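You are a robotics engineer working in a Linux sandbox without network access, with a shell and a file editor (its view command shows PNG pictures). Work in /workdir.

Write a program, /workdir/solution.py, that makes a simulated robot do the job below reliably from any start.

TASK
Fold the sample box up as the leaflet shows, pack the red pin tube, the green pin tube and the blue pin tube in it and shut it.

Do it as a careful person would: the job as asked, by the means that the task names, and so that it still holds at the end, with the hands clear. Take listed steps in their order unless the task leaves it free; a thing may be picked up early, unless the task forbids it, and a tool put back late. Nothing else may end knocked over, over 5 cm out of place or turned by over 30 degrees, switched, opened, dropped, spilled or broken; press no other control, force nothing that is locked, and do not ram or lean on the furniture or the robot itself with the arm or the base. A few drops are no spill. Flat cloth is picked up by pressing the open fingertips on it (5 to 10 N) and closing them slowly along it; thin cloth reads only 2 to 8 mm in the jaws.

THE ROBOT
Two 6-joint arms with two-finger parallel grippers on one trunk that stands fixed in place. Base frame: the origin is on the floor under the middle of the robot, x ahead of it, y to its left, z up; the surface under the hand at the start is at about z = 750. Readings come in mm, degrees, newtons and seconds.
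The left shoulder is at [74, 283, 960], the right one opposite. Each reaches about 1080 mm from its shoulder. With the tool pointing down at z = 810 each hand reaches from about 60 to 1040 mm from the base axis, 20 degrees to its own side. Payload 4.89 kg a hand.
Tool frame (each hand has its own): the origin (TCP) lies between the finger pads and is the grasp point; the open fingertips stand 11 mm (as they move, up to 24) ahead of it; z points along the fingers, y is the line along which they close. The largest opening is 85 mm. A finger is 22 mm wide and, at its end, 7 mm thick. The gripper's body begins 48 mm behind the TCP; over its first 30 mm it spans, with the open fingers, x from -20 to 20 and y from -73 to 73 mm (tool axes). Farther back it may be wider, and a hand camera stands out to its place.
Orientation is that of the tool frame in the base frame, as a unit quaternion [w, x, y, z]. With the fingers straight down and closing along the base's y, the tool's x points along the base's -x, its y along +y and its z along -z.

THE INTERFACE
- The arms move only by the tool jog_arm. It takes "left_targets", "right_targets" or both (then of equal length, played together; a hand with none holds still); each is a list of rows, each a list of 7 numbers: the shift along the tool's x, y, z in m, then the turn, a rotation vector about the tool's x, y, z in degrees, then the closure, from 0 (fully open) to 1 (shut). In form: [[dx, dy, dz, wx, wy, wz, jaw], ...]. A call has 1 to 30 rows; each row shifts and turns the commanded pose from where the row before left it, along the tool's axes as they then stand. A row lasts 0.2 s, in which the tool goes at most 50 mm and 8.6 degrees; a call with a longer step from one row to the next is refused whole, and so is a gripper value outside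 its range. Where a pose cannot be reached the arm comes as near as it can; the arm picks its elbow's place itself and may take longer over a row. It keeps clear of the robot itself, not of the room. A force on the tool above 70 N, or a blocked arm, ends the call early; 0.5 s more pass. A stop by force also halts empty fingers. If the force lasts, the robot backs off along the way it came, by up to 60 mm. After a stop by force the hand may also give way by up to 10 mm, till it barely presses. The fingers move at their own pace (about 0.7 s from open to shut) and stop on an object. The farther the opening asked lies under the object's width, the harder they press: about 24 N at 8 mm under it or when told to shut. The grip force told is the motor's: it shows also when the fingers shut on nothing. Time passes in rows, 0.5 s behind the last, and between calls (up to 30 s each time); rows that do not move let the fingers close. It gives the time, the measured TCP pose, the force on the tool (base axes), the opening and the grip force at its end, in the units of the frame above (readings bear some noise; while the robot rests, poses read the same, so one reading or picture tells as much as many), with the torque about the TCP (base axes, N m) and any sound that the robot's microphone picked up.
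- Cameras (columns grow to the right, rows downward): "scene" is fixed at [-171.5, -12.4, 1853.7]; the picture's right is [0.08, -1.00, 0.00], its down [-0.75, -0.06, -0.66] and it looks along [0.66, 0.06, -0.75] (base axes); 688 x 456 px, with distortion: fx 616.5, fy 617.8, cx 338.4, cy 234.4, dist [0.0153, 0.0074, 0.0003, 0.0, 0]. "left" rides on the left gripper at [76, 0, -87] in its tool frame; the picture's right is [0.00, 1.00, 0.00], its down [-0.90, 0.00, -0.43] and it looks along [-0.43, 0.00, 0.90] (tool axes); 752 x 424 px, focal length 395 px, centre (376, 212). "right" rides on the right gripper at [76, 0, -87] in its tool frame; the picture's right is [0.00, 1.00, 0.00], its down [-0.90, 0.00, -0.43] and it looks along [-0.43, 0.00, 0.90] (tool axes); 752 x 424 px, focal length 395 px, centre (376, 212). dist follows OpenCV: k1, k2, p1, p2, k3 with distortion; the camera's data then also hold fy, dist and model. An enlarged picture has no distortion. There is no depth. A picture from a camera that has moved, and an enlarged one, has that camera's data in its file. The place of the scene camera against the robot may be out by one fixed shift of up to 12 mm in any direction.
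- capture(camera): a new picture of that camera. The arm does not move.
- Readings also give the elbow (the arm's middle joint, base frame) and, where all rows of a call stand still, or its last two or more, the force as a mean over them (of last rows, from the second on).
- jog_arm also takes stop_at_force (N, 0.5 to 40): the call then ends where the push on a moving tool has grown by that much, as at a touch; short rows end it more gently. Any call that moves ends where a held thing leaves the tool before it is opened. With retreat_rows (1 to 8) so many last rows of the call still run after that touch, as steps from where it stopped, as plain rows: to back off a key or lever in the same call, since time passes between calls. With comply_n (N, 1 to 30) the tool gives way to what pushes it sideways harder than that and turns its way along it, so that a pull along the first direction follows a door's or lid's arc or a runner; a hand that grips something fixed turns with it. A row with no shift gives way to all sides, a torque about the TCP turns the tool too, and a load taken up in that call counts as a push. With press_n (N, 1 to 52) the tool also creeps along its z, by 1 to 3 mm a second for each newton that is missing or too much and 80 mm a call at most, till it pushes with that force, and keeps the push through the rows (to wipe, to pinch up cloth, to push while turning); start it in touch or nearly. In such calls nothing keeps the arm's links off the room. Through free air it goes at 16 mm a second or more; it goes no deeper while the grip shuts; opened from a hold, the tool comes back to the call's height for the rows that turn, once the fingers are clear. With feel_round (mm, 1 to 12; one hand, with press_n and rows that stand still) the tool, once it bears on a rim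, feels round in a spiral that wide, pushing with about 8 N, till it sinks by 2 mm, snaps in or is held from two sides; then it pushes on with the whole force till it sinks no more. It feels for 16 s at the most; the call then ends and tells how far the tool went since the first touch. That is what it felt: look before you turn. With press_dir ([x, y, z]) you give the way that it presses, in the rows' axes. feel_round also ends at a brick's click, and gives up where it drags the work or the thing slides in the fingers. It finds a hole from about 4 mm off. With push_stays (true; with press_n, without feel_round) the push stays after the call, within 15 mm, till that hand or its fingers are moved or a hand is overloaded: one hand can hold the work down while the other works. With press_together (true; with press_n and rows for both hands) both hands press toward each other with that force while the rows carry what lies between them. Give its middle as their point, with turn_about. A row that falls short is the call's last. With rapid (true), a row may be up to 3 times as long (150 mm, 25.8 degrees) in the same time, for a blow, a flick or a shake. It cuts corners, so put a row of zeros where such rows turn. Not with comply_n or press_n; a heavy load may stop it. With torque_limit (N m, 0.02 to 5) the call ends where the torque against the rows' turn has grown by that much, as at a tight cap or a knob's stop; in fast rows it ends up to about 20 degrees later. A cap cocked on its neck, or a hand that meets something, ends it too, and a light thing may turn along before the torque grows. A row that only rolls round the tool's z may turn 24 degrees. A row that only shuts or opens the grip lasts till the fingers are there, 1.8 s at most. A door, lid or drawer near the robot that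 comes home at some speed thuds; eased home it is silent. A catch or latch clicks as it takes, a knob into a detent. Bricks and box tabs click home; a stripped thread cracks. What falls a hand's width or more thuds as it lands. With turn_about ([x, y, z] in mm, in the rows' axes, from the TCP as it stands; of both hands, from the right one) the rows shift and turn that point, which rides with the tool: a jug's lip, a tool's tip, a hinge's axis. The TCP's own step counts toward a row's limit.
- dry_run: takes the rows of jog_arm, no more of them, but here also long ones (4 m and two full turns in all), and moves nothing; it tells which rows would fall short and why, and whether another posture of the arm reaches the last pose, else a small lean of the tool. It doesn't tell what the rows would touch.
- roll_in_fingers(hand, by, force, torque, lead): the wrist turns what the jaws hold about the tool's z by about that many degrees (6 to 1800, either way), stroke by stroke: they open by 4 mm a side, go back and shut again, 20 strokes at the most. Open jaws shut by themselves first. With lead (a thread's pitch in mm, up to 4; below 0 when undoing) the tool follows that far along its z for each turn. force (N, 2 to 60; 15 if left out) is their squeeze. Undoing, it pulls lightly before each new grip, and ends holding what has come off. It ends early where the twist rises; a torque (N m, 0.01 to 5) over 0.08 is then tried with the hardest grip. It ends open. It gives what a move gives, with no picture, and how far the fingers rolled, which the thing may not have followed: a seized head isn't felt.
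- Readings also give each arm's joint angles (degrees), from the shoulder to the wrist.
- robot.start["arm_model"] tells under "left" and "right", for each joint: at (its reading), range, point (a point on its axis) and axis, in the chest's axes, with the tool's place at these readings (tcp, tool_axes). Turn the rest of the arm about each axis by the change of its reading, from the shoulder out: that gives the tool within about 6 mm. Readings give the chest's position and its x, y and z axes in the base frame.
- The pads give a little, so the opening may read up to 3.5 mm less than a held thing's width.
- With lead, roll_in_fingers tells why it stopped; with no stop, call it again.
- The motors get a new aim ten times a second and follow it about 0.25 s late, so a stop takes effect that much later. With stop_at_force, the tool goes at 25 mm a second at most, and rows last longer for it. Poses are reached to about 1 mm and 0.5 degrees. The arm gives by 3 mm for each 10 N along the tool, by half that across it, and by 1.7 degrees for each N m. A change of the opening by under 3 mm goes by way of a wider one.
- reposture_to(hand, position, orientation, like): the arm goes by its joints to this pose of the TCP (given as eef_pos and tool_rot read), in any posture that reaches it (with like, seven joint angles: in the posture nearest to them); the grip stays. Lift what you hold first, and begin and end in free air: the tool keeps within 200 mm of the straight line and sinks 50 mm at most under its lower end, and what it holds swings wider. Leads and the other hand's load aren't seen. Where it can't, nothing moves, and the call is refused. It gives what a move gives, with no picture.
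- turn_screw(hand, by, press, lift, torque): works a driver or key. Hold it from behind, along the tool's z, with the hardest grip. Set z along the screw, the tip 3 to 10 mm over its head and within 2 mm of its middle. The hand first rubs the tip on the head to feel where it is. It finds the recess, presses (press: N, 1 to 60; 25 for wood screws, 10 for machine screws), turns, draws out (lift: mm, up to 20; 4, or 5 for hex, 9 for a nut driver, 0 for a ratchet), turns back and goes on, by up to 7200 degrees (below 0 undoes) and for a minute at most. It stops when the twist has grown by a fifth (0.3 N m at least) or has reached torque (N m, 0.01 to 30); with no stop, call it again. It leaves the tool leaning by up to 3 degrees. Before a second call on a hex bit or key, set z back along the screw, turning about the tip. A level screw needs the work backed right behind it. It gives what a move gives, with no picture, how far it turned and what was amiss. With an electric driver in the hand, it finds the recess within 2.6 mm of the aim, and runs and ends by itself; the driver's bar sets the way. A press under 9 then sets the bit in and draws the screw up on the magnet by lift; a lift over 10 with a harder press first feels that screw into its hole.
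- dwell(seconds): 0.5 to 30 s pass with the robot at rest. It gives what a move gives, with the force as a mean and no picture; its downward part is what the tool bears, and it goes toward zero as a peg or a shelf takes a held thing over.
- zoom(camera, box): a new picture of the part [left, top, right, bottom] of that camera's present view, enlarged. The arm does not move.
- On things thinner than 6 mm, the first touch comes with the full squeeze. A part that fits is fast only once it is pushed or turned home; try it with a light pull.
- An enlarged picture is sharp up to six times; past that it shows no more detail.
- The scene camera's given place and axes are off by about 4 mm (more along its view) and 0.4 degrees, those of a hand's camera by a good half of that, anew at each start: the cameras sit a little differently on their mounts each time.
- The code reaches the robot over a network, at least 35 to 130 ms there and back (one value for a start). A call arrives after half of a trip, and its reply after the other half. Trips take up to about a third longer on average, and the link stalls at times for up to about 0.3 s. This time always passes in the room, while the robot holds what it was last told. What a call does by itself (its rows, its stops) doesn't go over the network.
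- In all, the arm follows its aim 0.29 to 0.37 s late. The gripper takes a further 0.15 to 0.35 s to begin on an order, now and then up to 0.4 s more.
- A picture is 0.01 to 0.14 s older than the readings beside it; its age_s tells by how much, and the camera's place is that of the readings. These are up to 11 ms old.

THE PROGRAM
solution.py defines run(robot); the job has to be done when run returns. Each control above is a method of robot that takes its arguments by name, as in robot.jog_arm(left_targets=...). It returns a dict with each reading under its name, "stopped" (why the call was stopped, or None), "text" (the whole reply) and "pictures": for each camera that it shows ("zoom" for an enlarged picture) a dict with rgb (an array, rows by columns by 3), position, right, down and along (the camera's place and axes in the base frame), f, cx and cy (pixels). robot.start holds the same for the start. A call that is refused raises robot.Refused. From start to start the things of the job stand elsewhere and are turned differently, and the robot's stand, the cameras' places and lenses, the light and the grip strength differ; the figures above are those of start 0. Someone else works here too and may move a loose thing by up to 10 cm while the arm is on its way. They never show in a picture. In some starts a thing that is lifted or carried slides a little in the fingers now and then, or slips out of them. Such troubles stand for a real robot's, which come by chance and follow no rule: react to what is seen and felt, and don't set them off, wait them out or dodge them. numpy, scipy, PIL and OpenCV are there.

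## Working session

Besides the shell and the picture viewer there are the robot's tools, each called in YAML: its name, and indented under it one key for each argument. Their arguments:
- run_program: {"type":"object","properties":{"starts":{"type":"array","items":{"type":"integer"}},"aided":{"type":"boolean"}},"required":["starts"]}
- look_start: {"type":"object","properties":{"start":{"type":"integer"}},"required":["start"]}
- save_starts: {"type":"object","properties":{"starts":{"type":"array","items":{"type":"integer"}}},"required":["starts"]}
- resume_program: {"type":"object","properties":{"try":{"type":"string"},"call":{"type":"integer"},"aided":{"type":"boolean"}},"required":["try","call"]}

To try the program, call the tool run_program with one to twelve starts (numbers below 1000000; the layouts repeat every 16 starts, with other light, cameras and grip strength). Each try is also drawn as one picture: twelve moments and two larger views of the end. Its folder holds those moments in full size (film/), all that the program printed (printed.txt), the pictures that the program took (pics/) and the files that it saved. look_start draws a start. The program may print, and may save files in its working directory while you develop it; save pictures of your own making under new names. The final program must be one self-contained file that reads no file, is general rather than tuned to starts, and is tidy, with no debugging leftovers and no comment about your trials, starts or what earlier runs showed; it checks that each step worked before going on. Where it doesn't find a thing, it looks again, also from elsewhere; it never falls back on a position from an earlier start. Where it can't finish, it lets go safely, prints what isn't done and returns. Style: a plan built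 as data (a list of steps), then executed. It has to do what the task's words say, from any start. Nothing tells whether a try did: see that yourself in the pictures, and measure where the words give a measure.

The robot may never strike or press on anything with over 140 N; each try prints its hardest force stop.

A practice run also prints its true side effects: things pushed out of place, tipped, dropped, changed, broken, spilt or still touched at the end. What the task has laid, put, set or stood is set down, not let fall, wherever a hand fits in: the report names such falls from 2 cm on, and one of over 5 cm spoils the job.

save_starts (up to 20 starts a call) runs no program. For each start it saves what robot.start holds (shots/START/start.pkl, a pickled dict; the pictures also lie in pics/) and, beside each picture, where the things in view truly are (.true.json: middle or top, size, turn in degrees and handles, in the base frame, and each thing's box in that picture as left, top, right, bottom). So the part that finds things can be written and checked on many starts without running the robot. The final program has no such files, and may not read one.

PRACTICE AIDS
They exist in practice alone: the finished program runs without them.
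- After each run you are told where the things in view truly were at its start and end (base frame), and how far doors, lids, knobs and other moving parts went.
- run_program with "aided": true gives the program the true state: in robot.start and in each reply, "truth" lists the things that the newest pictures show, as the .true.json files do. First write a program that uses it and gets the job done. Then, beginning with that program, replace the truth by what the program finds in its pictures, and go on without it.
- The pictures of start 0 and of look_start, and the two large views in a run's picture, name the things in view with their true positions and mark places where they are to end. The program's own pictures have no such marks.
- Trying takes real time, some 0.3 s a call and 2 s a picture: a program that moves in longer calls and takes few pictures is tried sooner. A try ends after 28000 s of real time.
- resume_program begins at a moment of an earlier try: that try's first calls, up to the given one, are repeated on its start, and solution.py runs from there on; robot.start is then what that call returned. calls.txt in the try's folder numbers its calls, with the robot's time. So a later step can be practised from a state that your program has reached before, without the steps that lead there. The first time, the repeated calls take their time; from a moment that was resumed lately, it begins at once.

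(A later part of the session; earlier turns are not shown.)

View /workdir/dev/v.png

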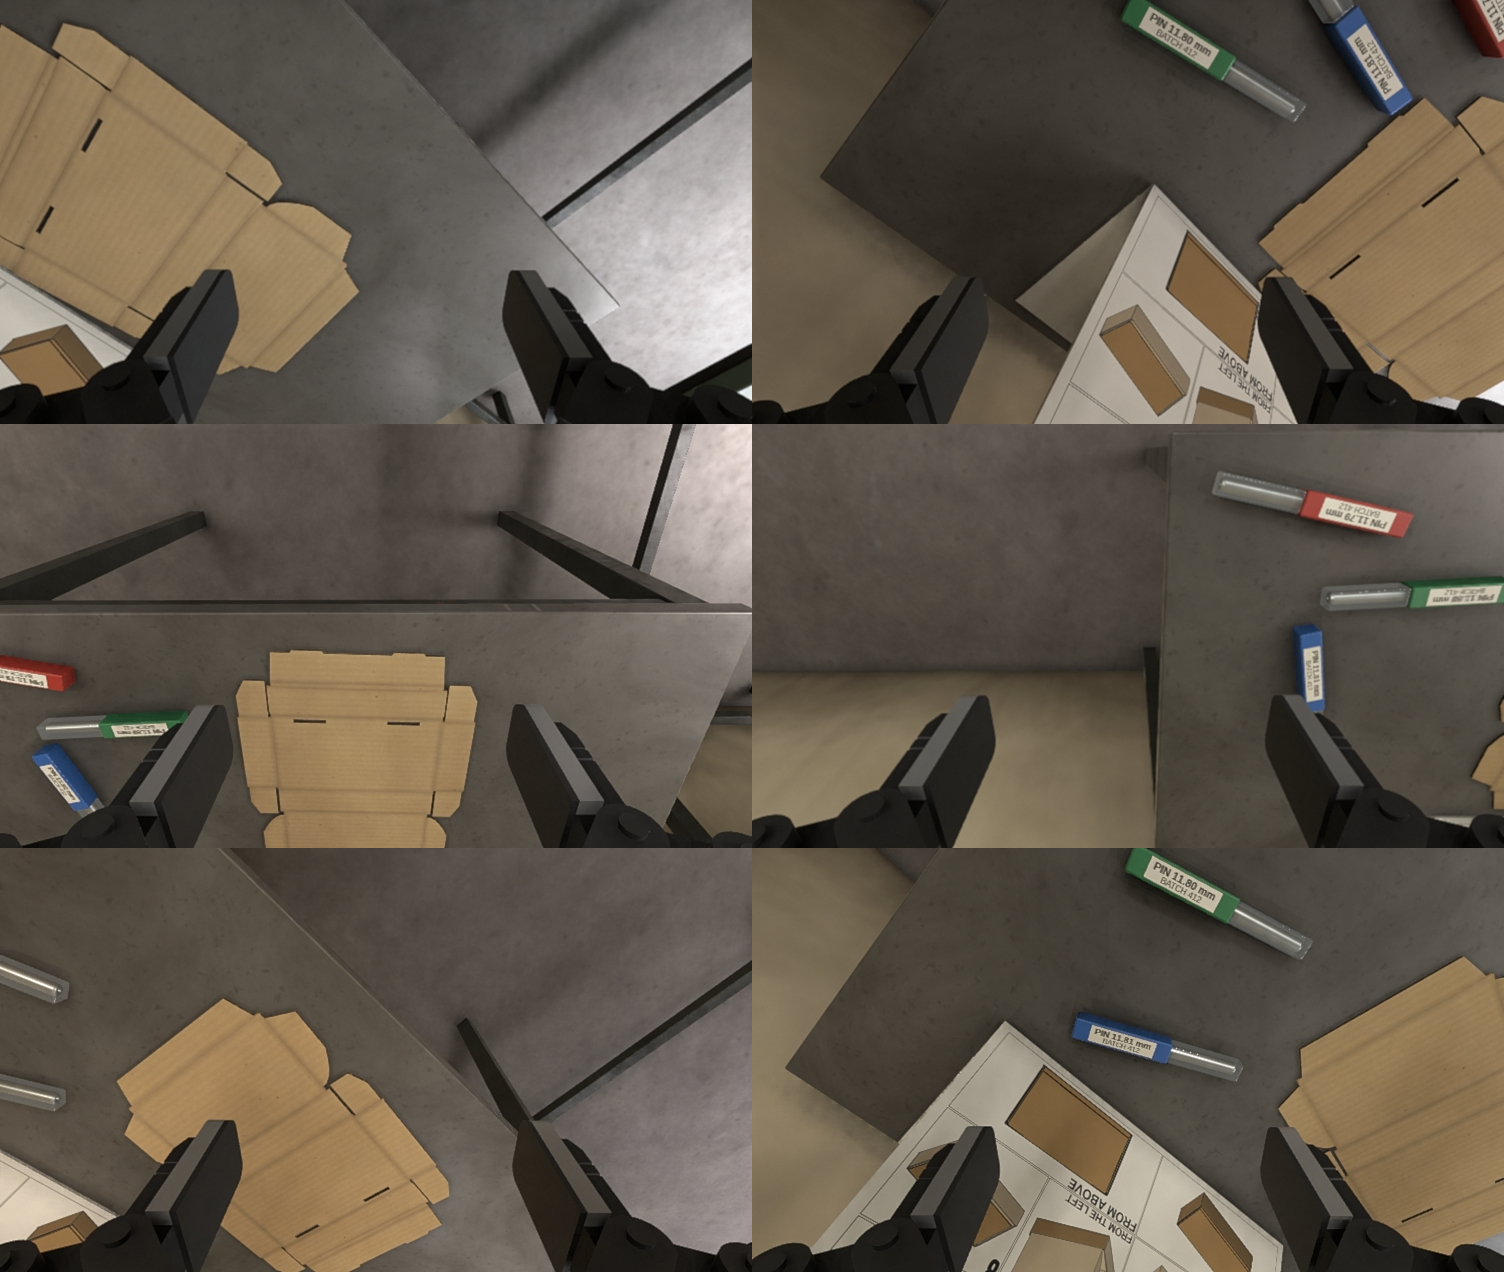

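```bash
mkdir -p /workdir/src; cd /workdir/src
cat > p1.py <<'E'
"""Fold the sample box, pack the three pin tubes in it and shut it.

Lengths are in mm, angles in degrees and poses are 4 x 4 matrices. A path is a
list of (tool pose, finger gap) pairs. The box frame has its origin on the table
under the middle of the base, x along the long side and y toward the lid.
"""
import itertools
import re
from collections import namedtuple

import cv2
import numpy as np
from scipy.optimize import least_squares
from scipy.spatial import cKDTree
from scipy.spatial.transform import Rotation

TABLE = 750.0
UP = np.array([0.0, 0.0, 1.0])
X_AXIS = np.array([1.0, 0.0, 0.0])
Y_AXIS = np.array([0.0, 1.0, 0.0])


class Trouble(Exception):
    """A step cannot go on as planned."""


# ---------------------------------------------------------------- geometry

def unit(v):
    return np.asarray(v, float) / np.linalg.norm(v)


def cross(a, b):
    return np.array([a[1] * b[2] - a[2] * b[1], a[2] * b[0] - a[0] * b[2], a[0] * b[1] - a[1] * b[0]])


def heading(angle):
    return np.array([np.cos(np.radians(angle)), np.sin(np.radians(angle))])


def bearing(v):
    return np.degrees(np.arctan2(v[1], v[0]))


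def wrap(angle):
    return (angle + 180) % 360 - 180


def spin(vector):
    return cv2.Rodrigues(np.radians(np.asarray(vector, float)))[0]


def turn_between(a, b):
    return Rotation.from_matrix(a[:3, :3].T @ b[:3, :3]).as_rotvec(degrees=True)


def pose(position=(0, 0, 0), axes=np.eye(3)):
    m = np.eye(4)
    m[:3, :3], m[:3, 3] = axes, position
    return m


def planar(x, y, yaw=0.0, z=0.0):
    return pose((x, y, z), spin(UP * yaw))


def lifted(m, height):
    return pose(UP * height) @ m


def carried(m, points):
    return np.asarray(points, float) @ m[:3, :3].T + m[:3, 3]


def seen_from(m, points):
    return (np.asarray(points, float) - m[:3, 3]) @ m[:3, :3]


def axes_of(z, x):
    z = unit(z)
    x = unit(x - z * (z @ x))
    return np.array([x, cross(z, x), z]).T


def leaning(azimuth, tilt):
    """Tool z when the wrist leans toward the azimuth."""
    cos, sin = heading(tilt)
    return -np.array([*(heading(azimuth) * sin), cos])


def with_point_at(position, axes, point):
    return pose(np.asarray(position, float) - axes @ point, axes)


ROLLS = (np.eye(4), planar(0, 0, 180))


def placed(path, frame, roll=ROLLS[0]):
    return [(frame @ m @ roll, gap) for m, gap in path]


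def some(items, count):
    return [items[i] for i in np.unique(np.linspace(0, len(items) - 1, count).round().astype(int))]


# ---------------------------------------------------------------- the robot's shape

SIGN = {"left": 1, "right": -1}
OTHER = {"left": "right", "right": "left"}
SHOULDER = {hand: np.array([60.0, 420.0 * s, 960.0]) for hand, s in SIGN.items()}
UPPER_ARM, FOREARM, WRIST_OFFSET, WRIST_LINK, HAND_LENGTH = 425.0, 392.0, 134.0, 100.0, 242.0
OPEN = 85.0
FINGER_HALF_WIDTH = 11.0
FINGER_PROFILE = ((0.0, 0.0), (4.9, 0.0), (12.3, 7.5))  # (out from the pad, back from the tip)
ASIDE = {hand: pose((430, 400 * s, 1080), axes_of(-UP, -X_AXIS)) for hand, s in SIGN.items()}

Posture = namedtuple("Posture", "reach margin roll link spheres")


def tip_length(gap):
    """How far the fingertips stand ahead of the TCP."""
    return np.sqrt(57.1 ** 2 - (gap / 2 - 6) ** 2) - 33.0


TIP = np.array([0.0, 0.0, tip_length(0)])
TIP_CORNERS = np.array([(x * half, y * out, -back) for x in (-1, 1) for y in (-1, 1)
                        for half, (out, back) in zip((FINGER_HALF_WIDTH, 7), FINGER_PROFILE[1:])])


def hand_spheres(gap):
    tip, half = tip_length(gap), gap / 2
    finger = np.array([(0, half + 3, tip - 9, 11), (0, half + 5, tip - 28, 13), (0, half + 17, tip - 46, 17),
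                       (0, 0.3 * gap + 36, tip - 67, 18), (0, 0.12 * gap + 52, -62 - 0.28 * gap, 17),
                       (0, 20, -85, 25)])
    body = [(0, 0, -62, 25), (0, 0, -120, 41), (0, 0, -160, 41), (0, 0, -200, 42), (0, 0, -242, 48),
            (0, 0, -270, 42), (-40, 0, -100, 25), (82, 0, -98, 24), (55, 0, -110, 12)]
    return np.vstack([finger, finger * (1, -1, 1, 1), body])


def posture(hand, m, gap=0.0):
    """The elbow-up posture for a tool pose: spare reach, least spare of all limits, and covering spheres."""
    s, z, shoulder = SIGN[hand], m[:3, 2], SHOULDER[hand]
    wrist = m[:3, 3] - HAND_LENGTH * z
    span = (wrist - shoulder)[:2]
    skew = np.degrees(np.arcsin(min(1.0, WRIST_OFFSET / np.hypot(*span))))
    ahead = np.array([*heading(bearing(span) + s * skew), 0])
    across = cross(UP, ahead)
    link = unit(cross(z, across))
    knuckle = wrist - WRIST_LINK * link
    end = knuckle + s * WRIST_OFFSET * across
    length = np.linalg.norm(end - shoulder)
    along = min(UPPER_ARM, (length ** 2 + UPPER_ARM ** 2 - FOREARM ** 2) / (2 * length))
    line = (end - shoulder) / length
    elbow = shoulder + along * line + np.sqrt(max(0.0, UPPER_ARM ** 2 - along ** 2)) * cross(line, across)
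    roll = bearing((-link @ m[:3, 0], link @ m[:3, 1]))
    reach = min(UPPER_ARM + FOREARM - 5 - length, length - 150)
    margin = min(reach, 175 - abs(roll), 78 - abs(np.degrees(np.arcsin(z @ across))))
    arm = [((knuckle + wrist) / 2, 42), (knuckle, 48), (knuckle - 25 * s * across, 42), ((knuckle + end) / 2, 42),
           (end, 48), (elbow, 62), (elbow - 138 * s * across, 65)]
    arm += [(elbow + (end - elbow) * k / 7, 42) for k in range(1, 7)]
    spheres = hand_spheres(gap)
    spheres[:, :3] = carried(m, spheres[:, :3])
    return Posture(reach, margin, roll, link, np.vstack([spheres, [(*p, r) for p, r in arm]]))


def clearance(a, b):
    return (np.linalg.norm(a[:, None, :3] - b[None, :, :3], axis=2) - a[:, None, 3] - b[None, :, 3]).min()


def hand_distance(m, points):
    """Least distance from a shut hand, taken as rounded slabs, to the points."""
    if len(points) == 0:
        return np.inf
    slabs = np.array([  # x range, two (|y|, z) ends, radius
        (-11, 11, 3, 21, 3, -11, 3), (-7, 7, 8, 13, 8, -16, 4.8), (-14.5, 14.5, 7, -20, 26, -25, 7),
        (-17.5, 17.5, 26, -25, 54, -60, 7), (-19.5, 19.5, 9, -30, 13, -76, 6), (-12, 12, 0, -66, 15, -85, 22),
        (-10, 10, 30, -80, 54, -60, 8), (-37.5, 37.5, 0, -135, 0, -260, 37.5), (-30, 30, 0, -108, 30, -108, 8),
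        (-53, -28, 0, -96, 0, -104, 18), (63, 100, 0, -95, 0, -100, 17)])
    local = seen_from(m, points)
    offset = np.c_[abs(local[:, 1]), local[:, 2]][:, None] - slabs[:, 2:4]
    run = slabs[:, 4:6] - slabs[:, 2:4]
    share = np.clip((offset * run).sum(-1) / (run * run).sum(-1), 0, 1)
    radial = np.linalg.norm(offset - share[..., None] * run, axis=-1) - slabs[:, 6]
    axial = np.maximum(slabs[:, 0] - local[:, :1], local[:, :1] - slabs[:, 1])
    return np.hypot(np.maximum(radial, 0), np.maximum(axial, 0)).min()


def glide(hand, a, b):
    """Poses on the straight line from a to b that roll the way the wrist's range allows."""
    first, last = posture(hand, a).roll, posture(hand, b).roll
    count = int(max(abs(last - first) / 15, np.linalg.norm(a[:3, 3] - b[:3, 3]) / 75)) + 1
    poses = []
    for share in np.arange(1, count) / count:
        position, z = a[:3, 3] + (b - a)[:3, 3] * share, unit(a[:3, 2] + (b - a)[:3, 2] * share)
        link = posture(hand, pose(position, axes_of(z, X_AXIS))).link
        poses.append(pose(position, axes_of(z, -link)) @ planar(0, 0, first + (last - first) * share))
    return poses + [b]


class Arms:
    """Turns paths into jog rows and keeps track of the commanded poses."""

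    def __init__(self, robot):
        self.robot = robot
        self.reading = robot.dwell(seconds=0.5)
        self.aim = {hand: self.measured(hand) for hand in SIGN}
        self.gap = {hand: float(np.clip(self.opening(hand), 0, OPEN)) for hand in SIGN}
        self.clicks = 0

    def measured(self, hand):
        w, x, y, z = self.reading[hand + "_tool_rot"]
        return pose(self.reading[hand + "_eef_pos"], Rotation.from_quat([x, y, z, w]).as_matrix())

    def opening(self, hand):
        return self.reading[hand + "_finger_gap"]

    def force(self, hand):
        return np.array(self.reading[hand + "_force"])

    def spheres(self, hand):
        return posture(hand, self.aim[hand], self.gap[hand]).spheres

    def note(self, reading):
        self.reading = reading
        self.clicks += sum(line.count("click") for line in reading["text"].splitlines() if line.startswith("heard"))

    def wait(self, seconds):
        self.note(self.robot.dwell(seconds=seconds))

    def grip(self, hand, gap):
        self.move({hand: [(self.aim[hand], gap)] * 3})

    def shift(self, hand, by, step=8):
        self.move({hand: [(pose(by) @ self.aim[hand], self.gap[hand])] * 2}, step)

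    def settle(self, hand):
        """In free air, drop the error that has built up between the aim and the true pose."""
        here = self.measured(hand)
        if np.linalg.norm(turn_between(here, self.aim[hand])) < 0.6:
            here[:3, :3] = self.aim[hand][:3, :3]
        self.aim[hand] = here

    def subdivided(self, paths, step, turn):
        now = {hand: (self.aim[hand], self.gap[hand]) for hand in paths}
        rows = []
        for i in range(max(map(len, paths.values()))):
            goal = {hand: path[min(i, len(path) - 1)] for hand, path in paths.items()}
            legs = {hand: ((goal[hand][0] - m)[:3, 3], turn_between(m, goal[hand][0]), goal[hand][1] - gap)
                    for hand, (m, gap) in now.items()}
            count = 1 + int(max(max(np.linalg.norm(shift) / step, np.linalg.norm(twist) / turn)
                                for shift, twist, _ in legs.values()))
            for share in np.arange(1, count + 1) / count:
                rows.append({hand: (pose(shift * share) @ now[hand][0] @ pose(axes=spin(twist * share)),
                                    now[hand][1] + widen * share) for hand, (shift, twist, widen) in legs.items()})
            now = goal
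        return rows

    def move(self, paths, step=40, turn=8, carrying=False, **options):
        """Play the hands' paths together. Returns whether they were followed to the end."""
        rows = self.subdivided(paths, step, turn)
        while rows:
            targets = {hand + "_targets": [] for hand in paths}
            for row in rows[:30]:
                for hand, (m, gap) in row.items():
                    shift, twist = seen_from(self.aim[hand], m[:3, 3]) / 1000, turn_between(self.aim[hand], m)
                    closure = np.clip(1 - gap / OPEN, 0, 1)
                    targets[hand + "_targets"].append([float(v) for v in (*shift, *twist, closure)])
                    self.aim[hand], self.gap[hand] = m, gap
            self.note(self.robot.jog_arm(**targets, **options))
            done, why = 30, self.reading["stopped"]
            if why:
                for hand in paths:
                    self.aim[hand] = self.measured(hand)
                row = re.search(r"row (\d+)", why)
                if carrying or "left the tool" not in why:
                    return False
                done = int(row.group(1)) if row else 30
            rows = rows[done:]
        return True


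E
cat > t_collect.py <<'E'
import pickle,sys
np.set_printoptions(precision=1, suppress=True, linewidth=200)
CAMERA=np.array([76.,0,-87])
def viewpoint(target, offset, back):
    return with_point_at(np.add(target,offset), axes_of(-np.asarray(offset,float), np.array([*heading(back),0]))@spin(Y_AXIS*17), CAMERA)
def standing(p,axes):
    return with_point_at(np.asarray(p,float)-UP*(TIP_CORNERS@axes[2]).min(),axes,TIP)
def run(robot):
    sys.stdout=open('log.txt','w')
    a=Arms(robot); pics=[]; tr={}
    def go(P,g=OPEN):
        a.move({h:[(m,g) for m in glide(h,a.aim[h],M)+[M,M]] for h,M in P.items()})
        for h in P: print(h,round(posture(h,P[h]).margin),a.measured(h)[:3,3]-P[h][:3,3],a.reading['stopped']); a.settle(h)
    def shot(h):
        r=robot.capture(camera=h); pics.append(dict(r['pictures'][h],hand=h,truth=r['truth'],tool={k:a.measured(k) for k in SIGN},gaps=dict(a.gap)))
        for t in r['truth']: tr[t['name']]=t
    D=axes_of(-UP,-X_AXIS)
    go({'left':pose((640,260,1220),D),'right':pose((430,-130,1220),D)}); shot('left'); shot('right')
    def box(): b=tr['sample box']; return planar(*b['centre'][:2],b['yaw'],750)@planar(0,43)
    C=box()[:3,3]
    V=lambda C:{h:viewpoint(C,(-130,190*s,400),180) for h,s in SIGN.items()}
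    for h,s in SIGN.items():
        go({OTHER[h]:ASIDE[OTHER[h]]})
        b0=bearing(SHOULDER[h]-C)
        for d in (-75,75):
            go({h:viewpoint(C,(*(heading(b0)*70+heading(b0+d)*90),380),b0+d)}); shot(h)
    go({'right':V(C)['right']}); go(V(C)); shot('left'); shot('right')
    for turn,tilt,depth in ((40,25,10),(-40,25,5),(40,0,10)):
        B=box(); C=B[:3,3]; sh=np.array([-30,20,0])
        def P(h,f,z):
            s=SIGN[h]; zz=leaning(bearing(SHOULDER[h]-C)-30*s,tilt); ax=axes_of(zz,-X_AXIS if tilt==0 else cross(zz,UP)*s)
            return lifted(standing(C+sh*f+[*(85*s*heading(90+turn*(f-.5))),3],ax),z)
        mg=min(posture(h,P(h,f,0)).margin for h in SIGN for f in (0,1)); cl=min(clearance(*[posture(h,P(h,f,0)).spheres for h in SIGN]) for f in (0,1))
        print('margin',mg,'clear',cl)
        if mg<3 or cl<0: continue
        go({h:P(h,0,30) for h in SIGN},0)
        a.move({h:[(P(h,0,z),0) for z in (4,-depth,-depth)] for h in SIGN},8)
        for fs in ((.1,.2,.3,.4,.5),(.6,.7,.8,.9,1)):
            a.move({h:[(P(h,f,-depth),0) for f in fs] for h in SIGN},8); print([a.force(h) for h in SIGN])
        a.move({h:[(P(h,1,30),0)] for h in SIGN},15)
        go(V(C)); shot('left'); B1=box(); print('RESULT',turn,tilt,depth,'got',(B1-B)[:2,3],turn_between(B,B1)[2])
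    pickle.dump(pics,open('pics.pkl','wb')); sys.stdout.close(); sys.stdout=sys.__stdout__
E
cat p1.py t_collect.py > ../solution.py; cd ..; python3 - <<'E'
exec(open('solution.py').read())
g=dict(); exec(open('dev/lib0.py').read()+open('dev/kin.py').read(),g)
rs=np.random.default_rng(0)
for i in range(4):
  for h in SIGN:
    M=pose((600+rs.uniform(-100,100),rs.uniform(-100,100),800),axes_of(leaning(rs.uniform(0,360),30),np.r_[heading(rs.uniform(0,360)),0]))
    p=posture(h,M); print(p.margin,g['margin'](h,M),p.roll,g['ik'](h,M)[0][6],abs(p.spheres[-13:]-g['spheres'](h,M)[-13:]).max(), [round(posture(h,m).roll) for m in glide(h,ASIDE[h],M)][-3:])
E
```

```text
18.65510385183714 18.65510385183714 156.34489614816286 -156.34489614816286 2.3744034223153676 [129, 143, 156]
73.04388221502391 66.05512550818275 -56.98133157953869 -56.9813315795387 2.1098461264624575 [-48, -53, -57]
29.005174116560255 29.005174116560255 145.99482588343974 -145.99482588343974 2.1419488076470543 [118, 132, 146]
46.55462561110372 46.55462561110372 128.44537438889628 128.44537438889628 2.130222254168075 [99, 114, 128]
53.27197924418407 53.27197924418407 4.525321822631799 -4.525321822631803 2.1263048981954853 [8, 6, 5]
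56.573568222092405 33.34492864531117 -33.10217112848465 -33.10217112848465 2.5996243754609623 [-28, -31, -33]
8.038452876565003 8.038452876564975 166.961547123435 -166.96154712343503 2.390912346808591 [137, 152, 167]
56.30783343501264 56.30783343501264 62.01401770516606 62.01401770516606 2.195264580525418 [42, 52, 62]
```

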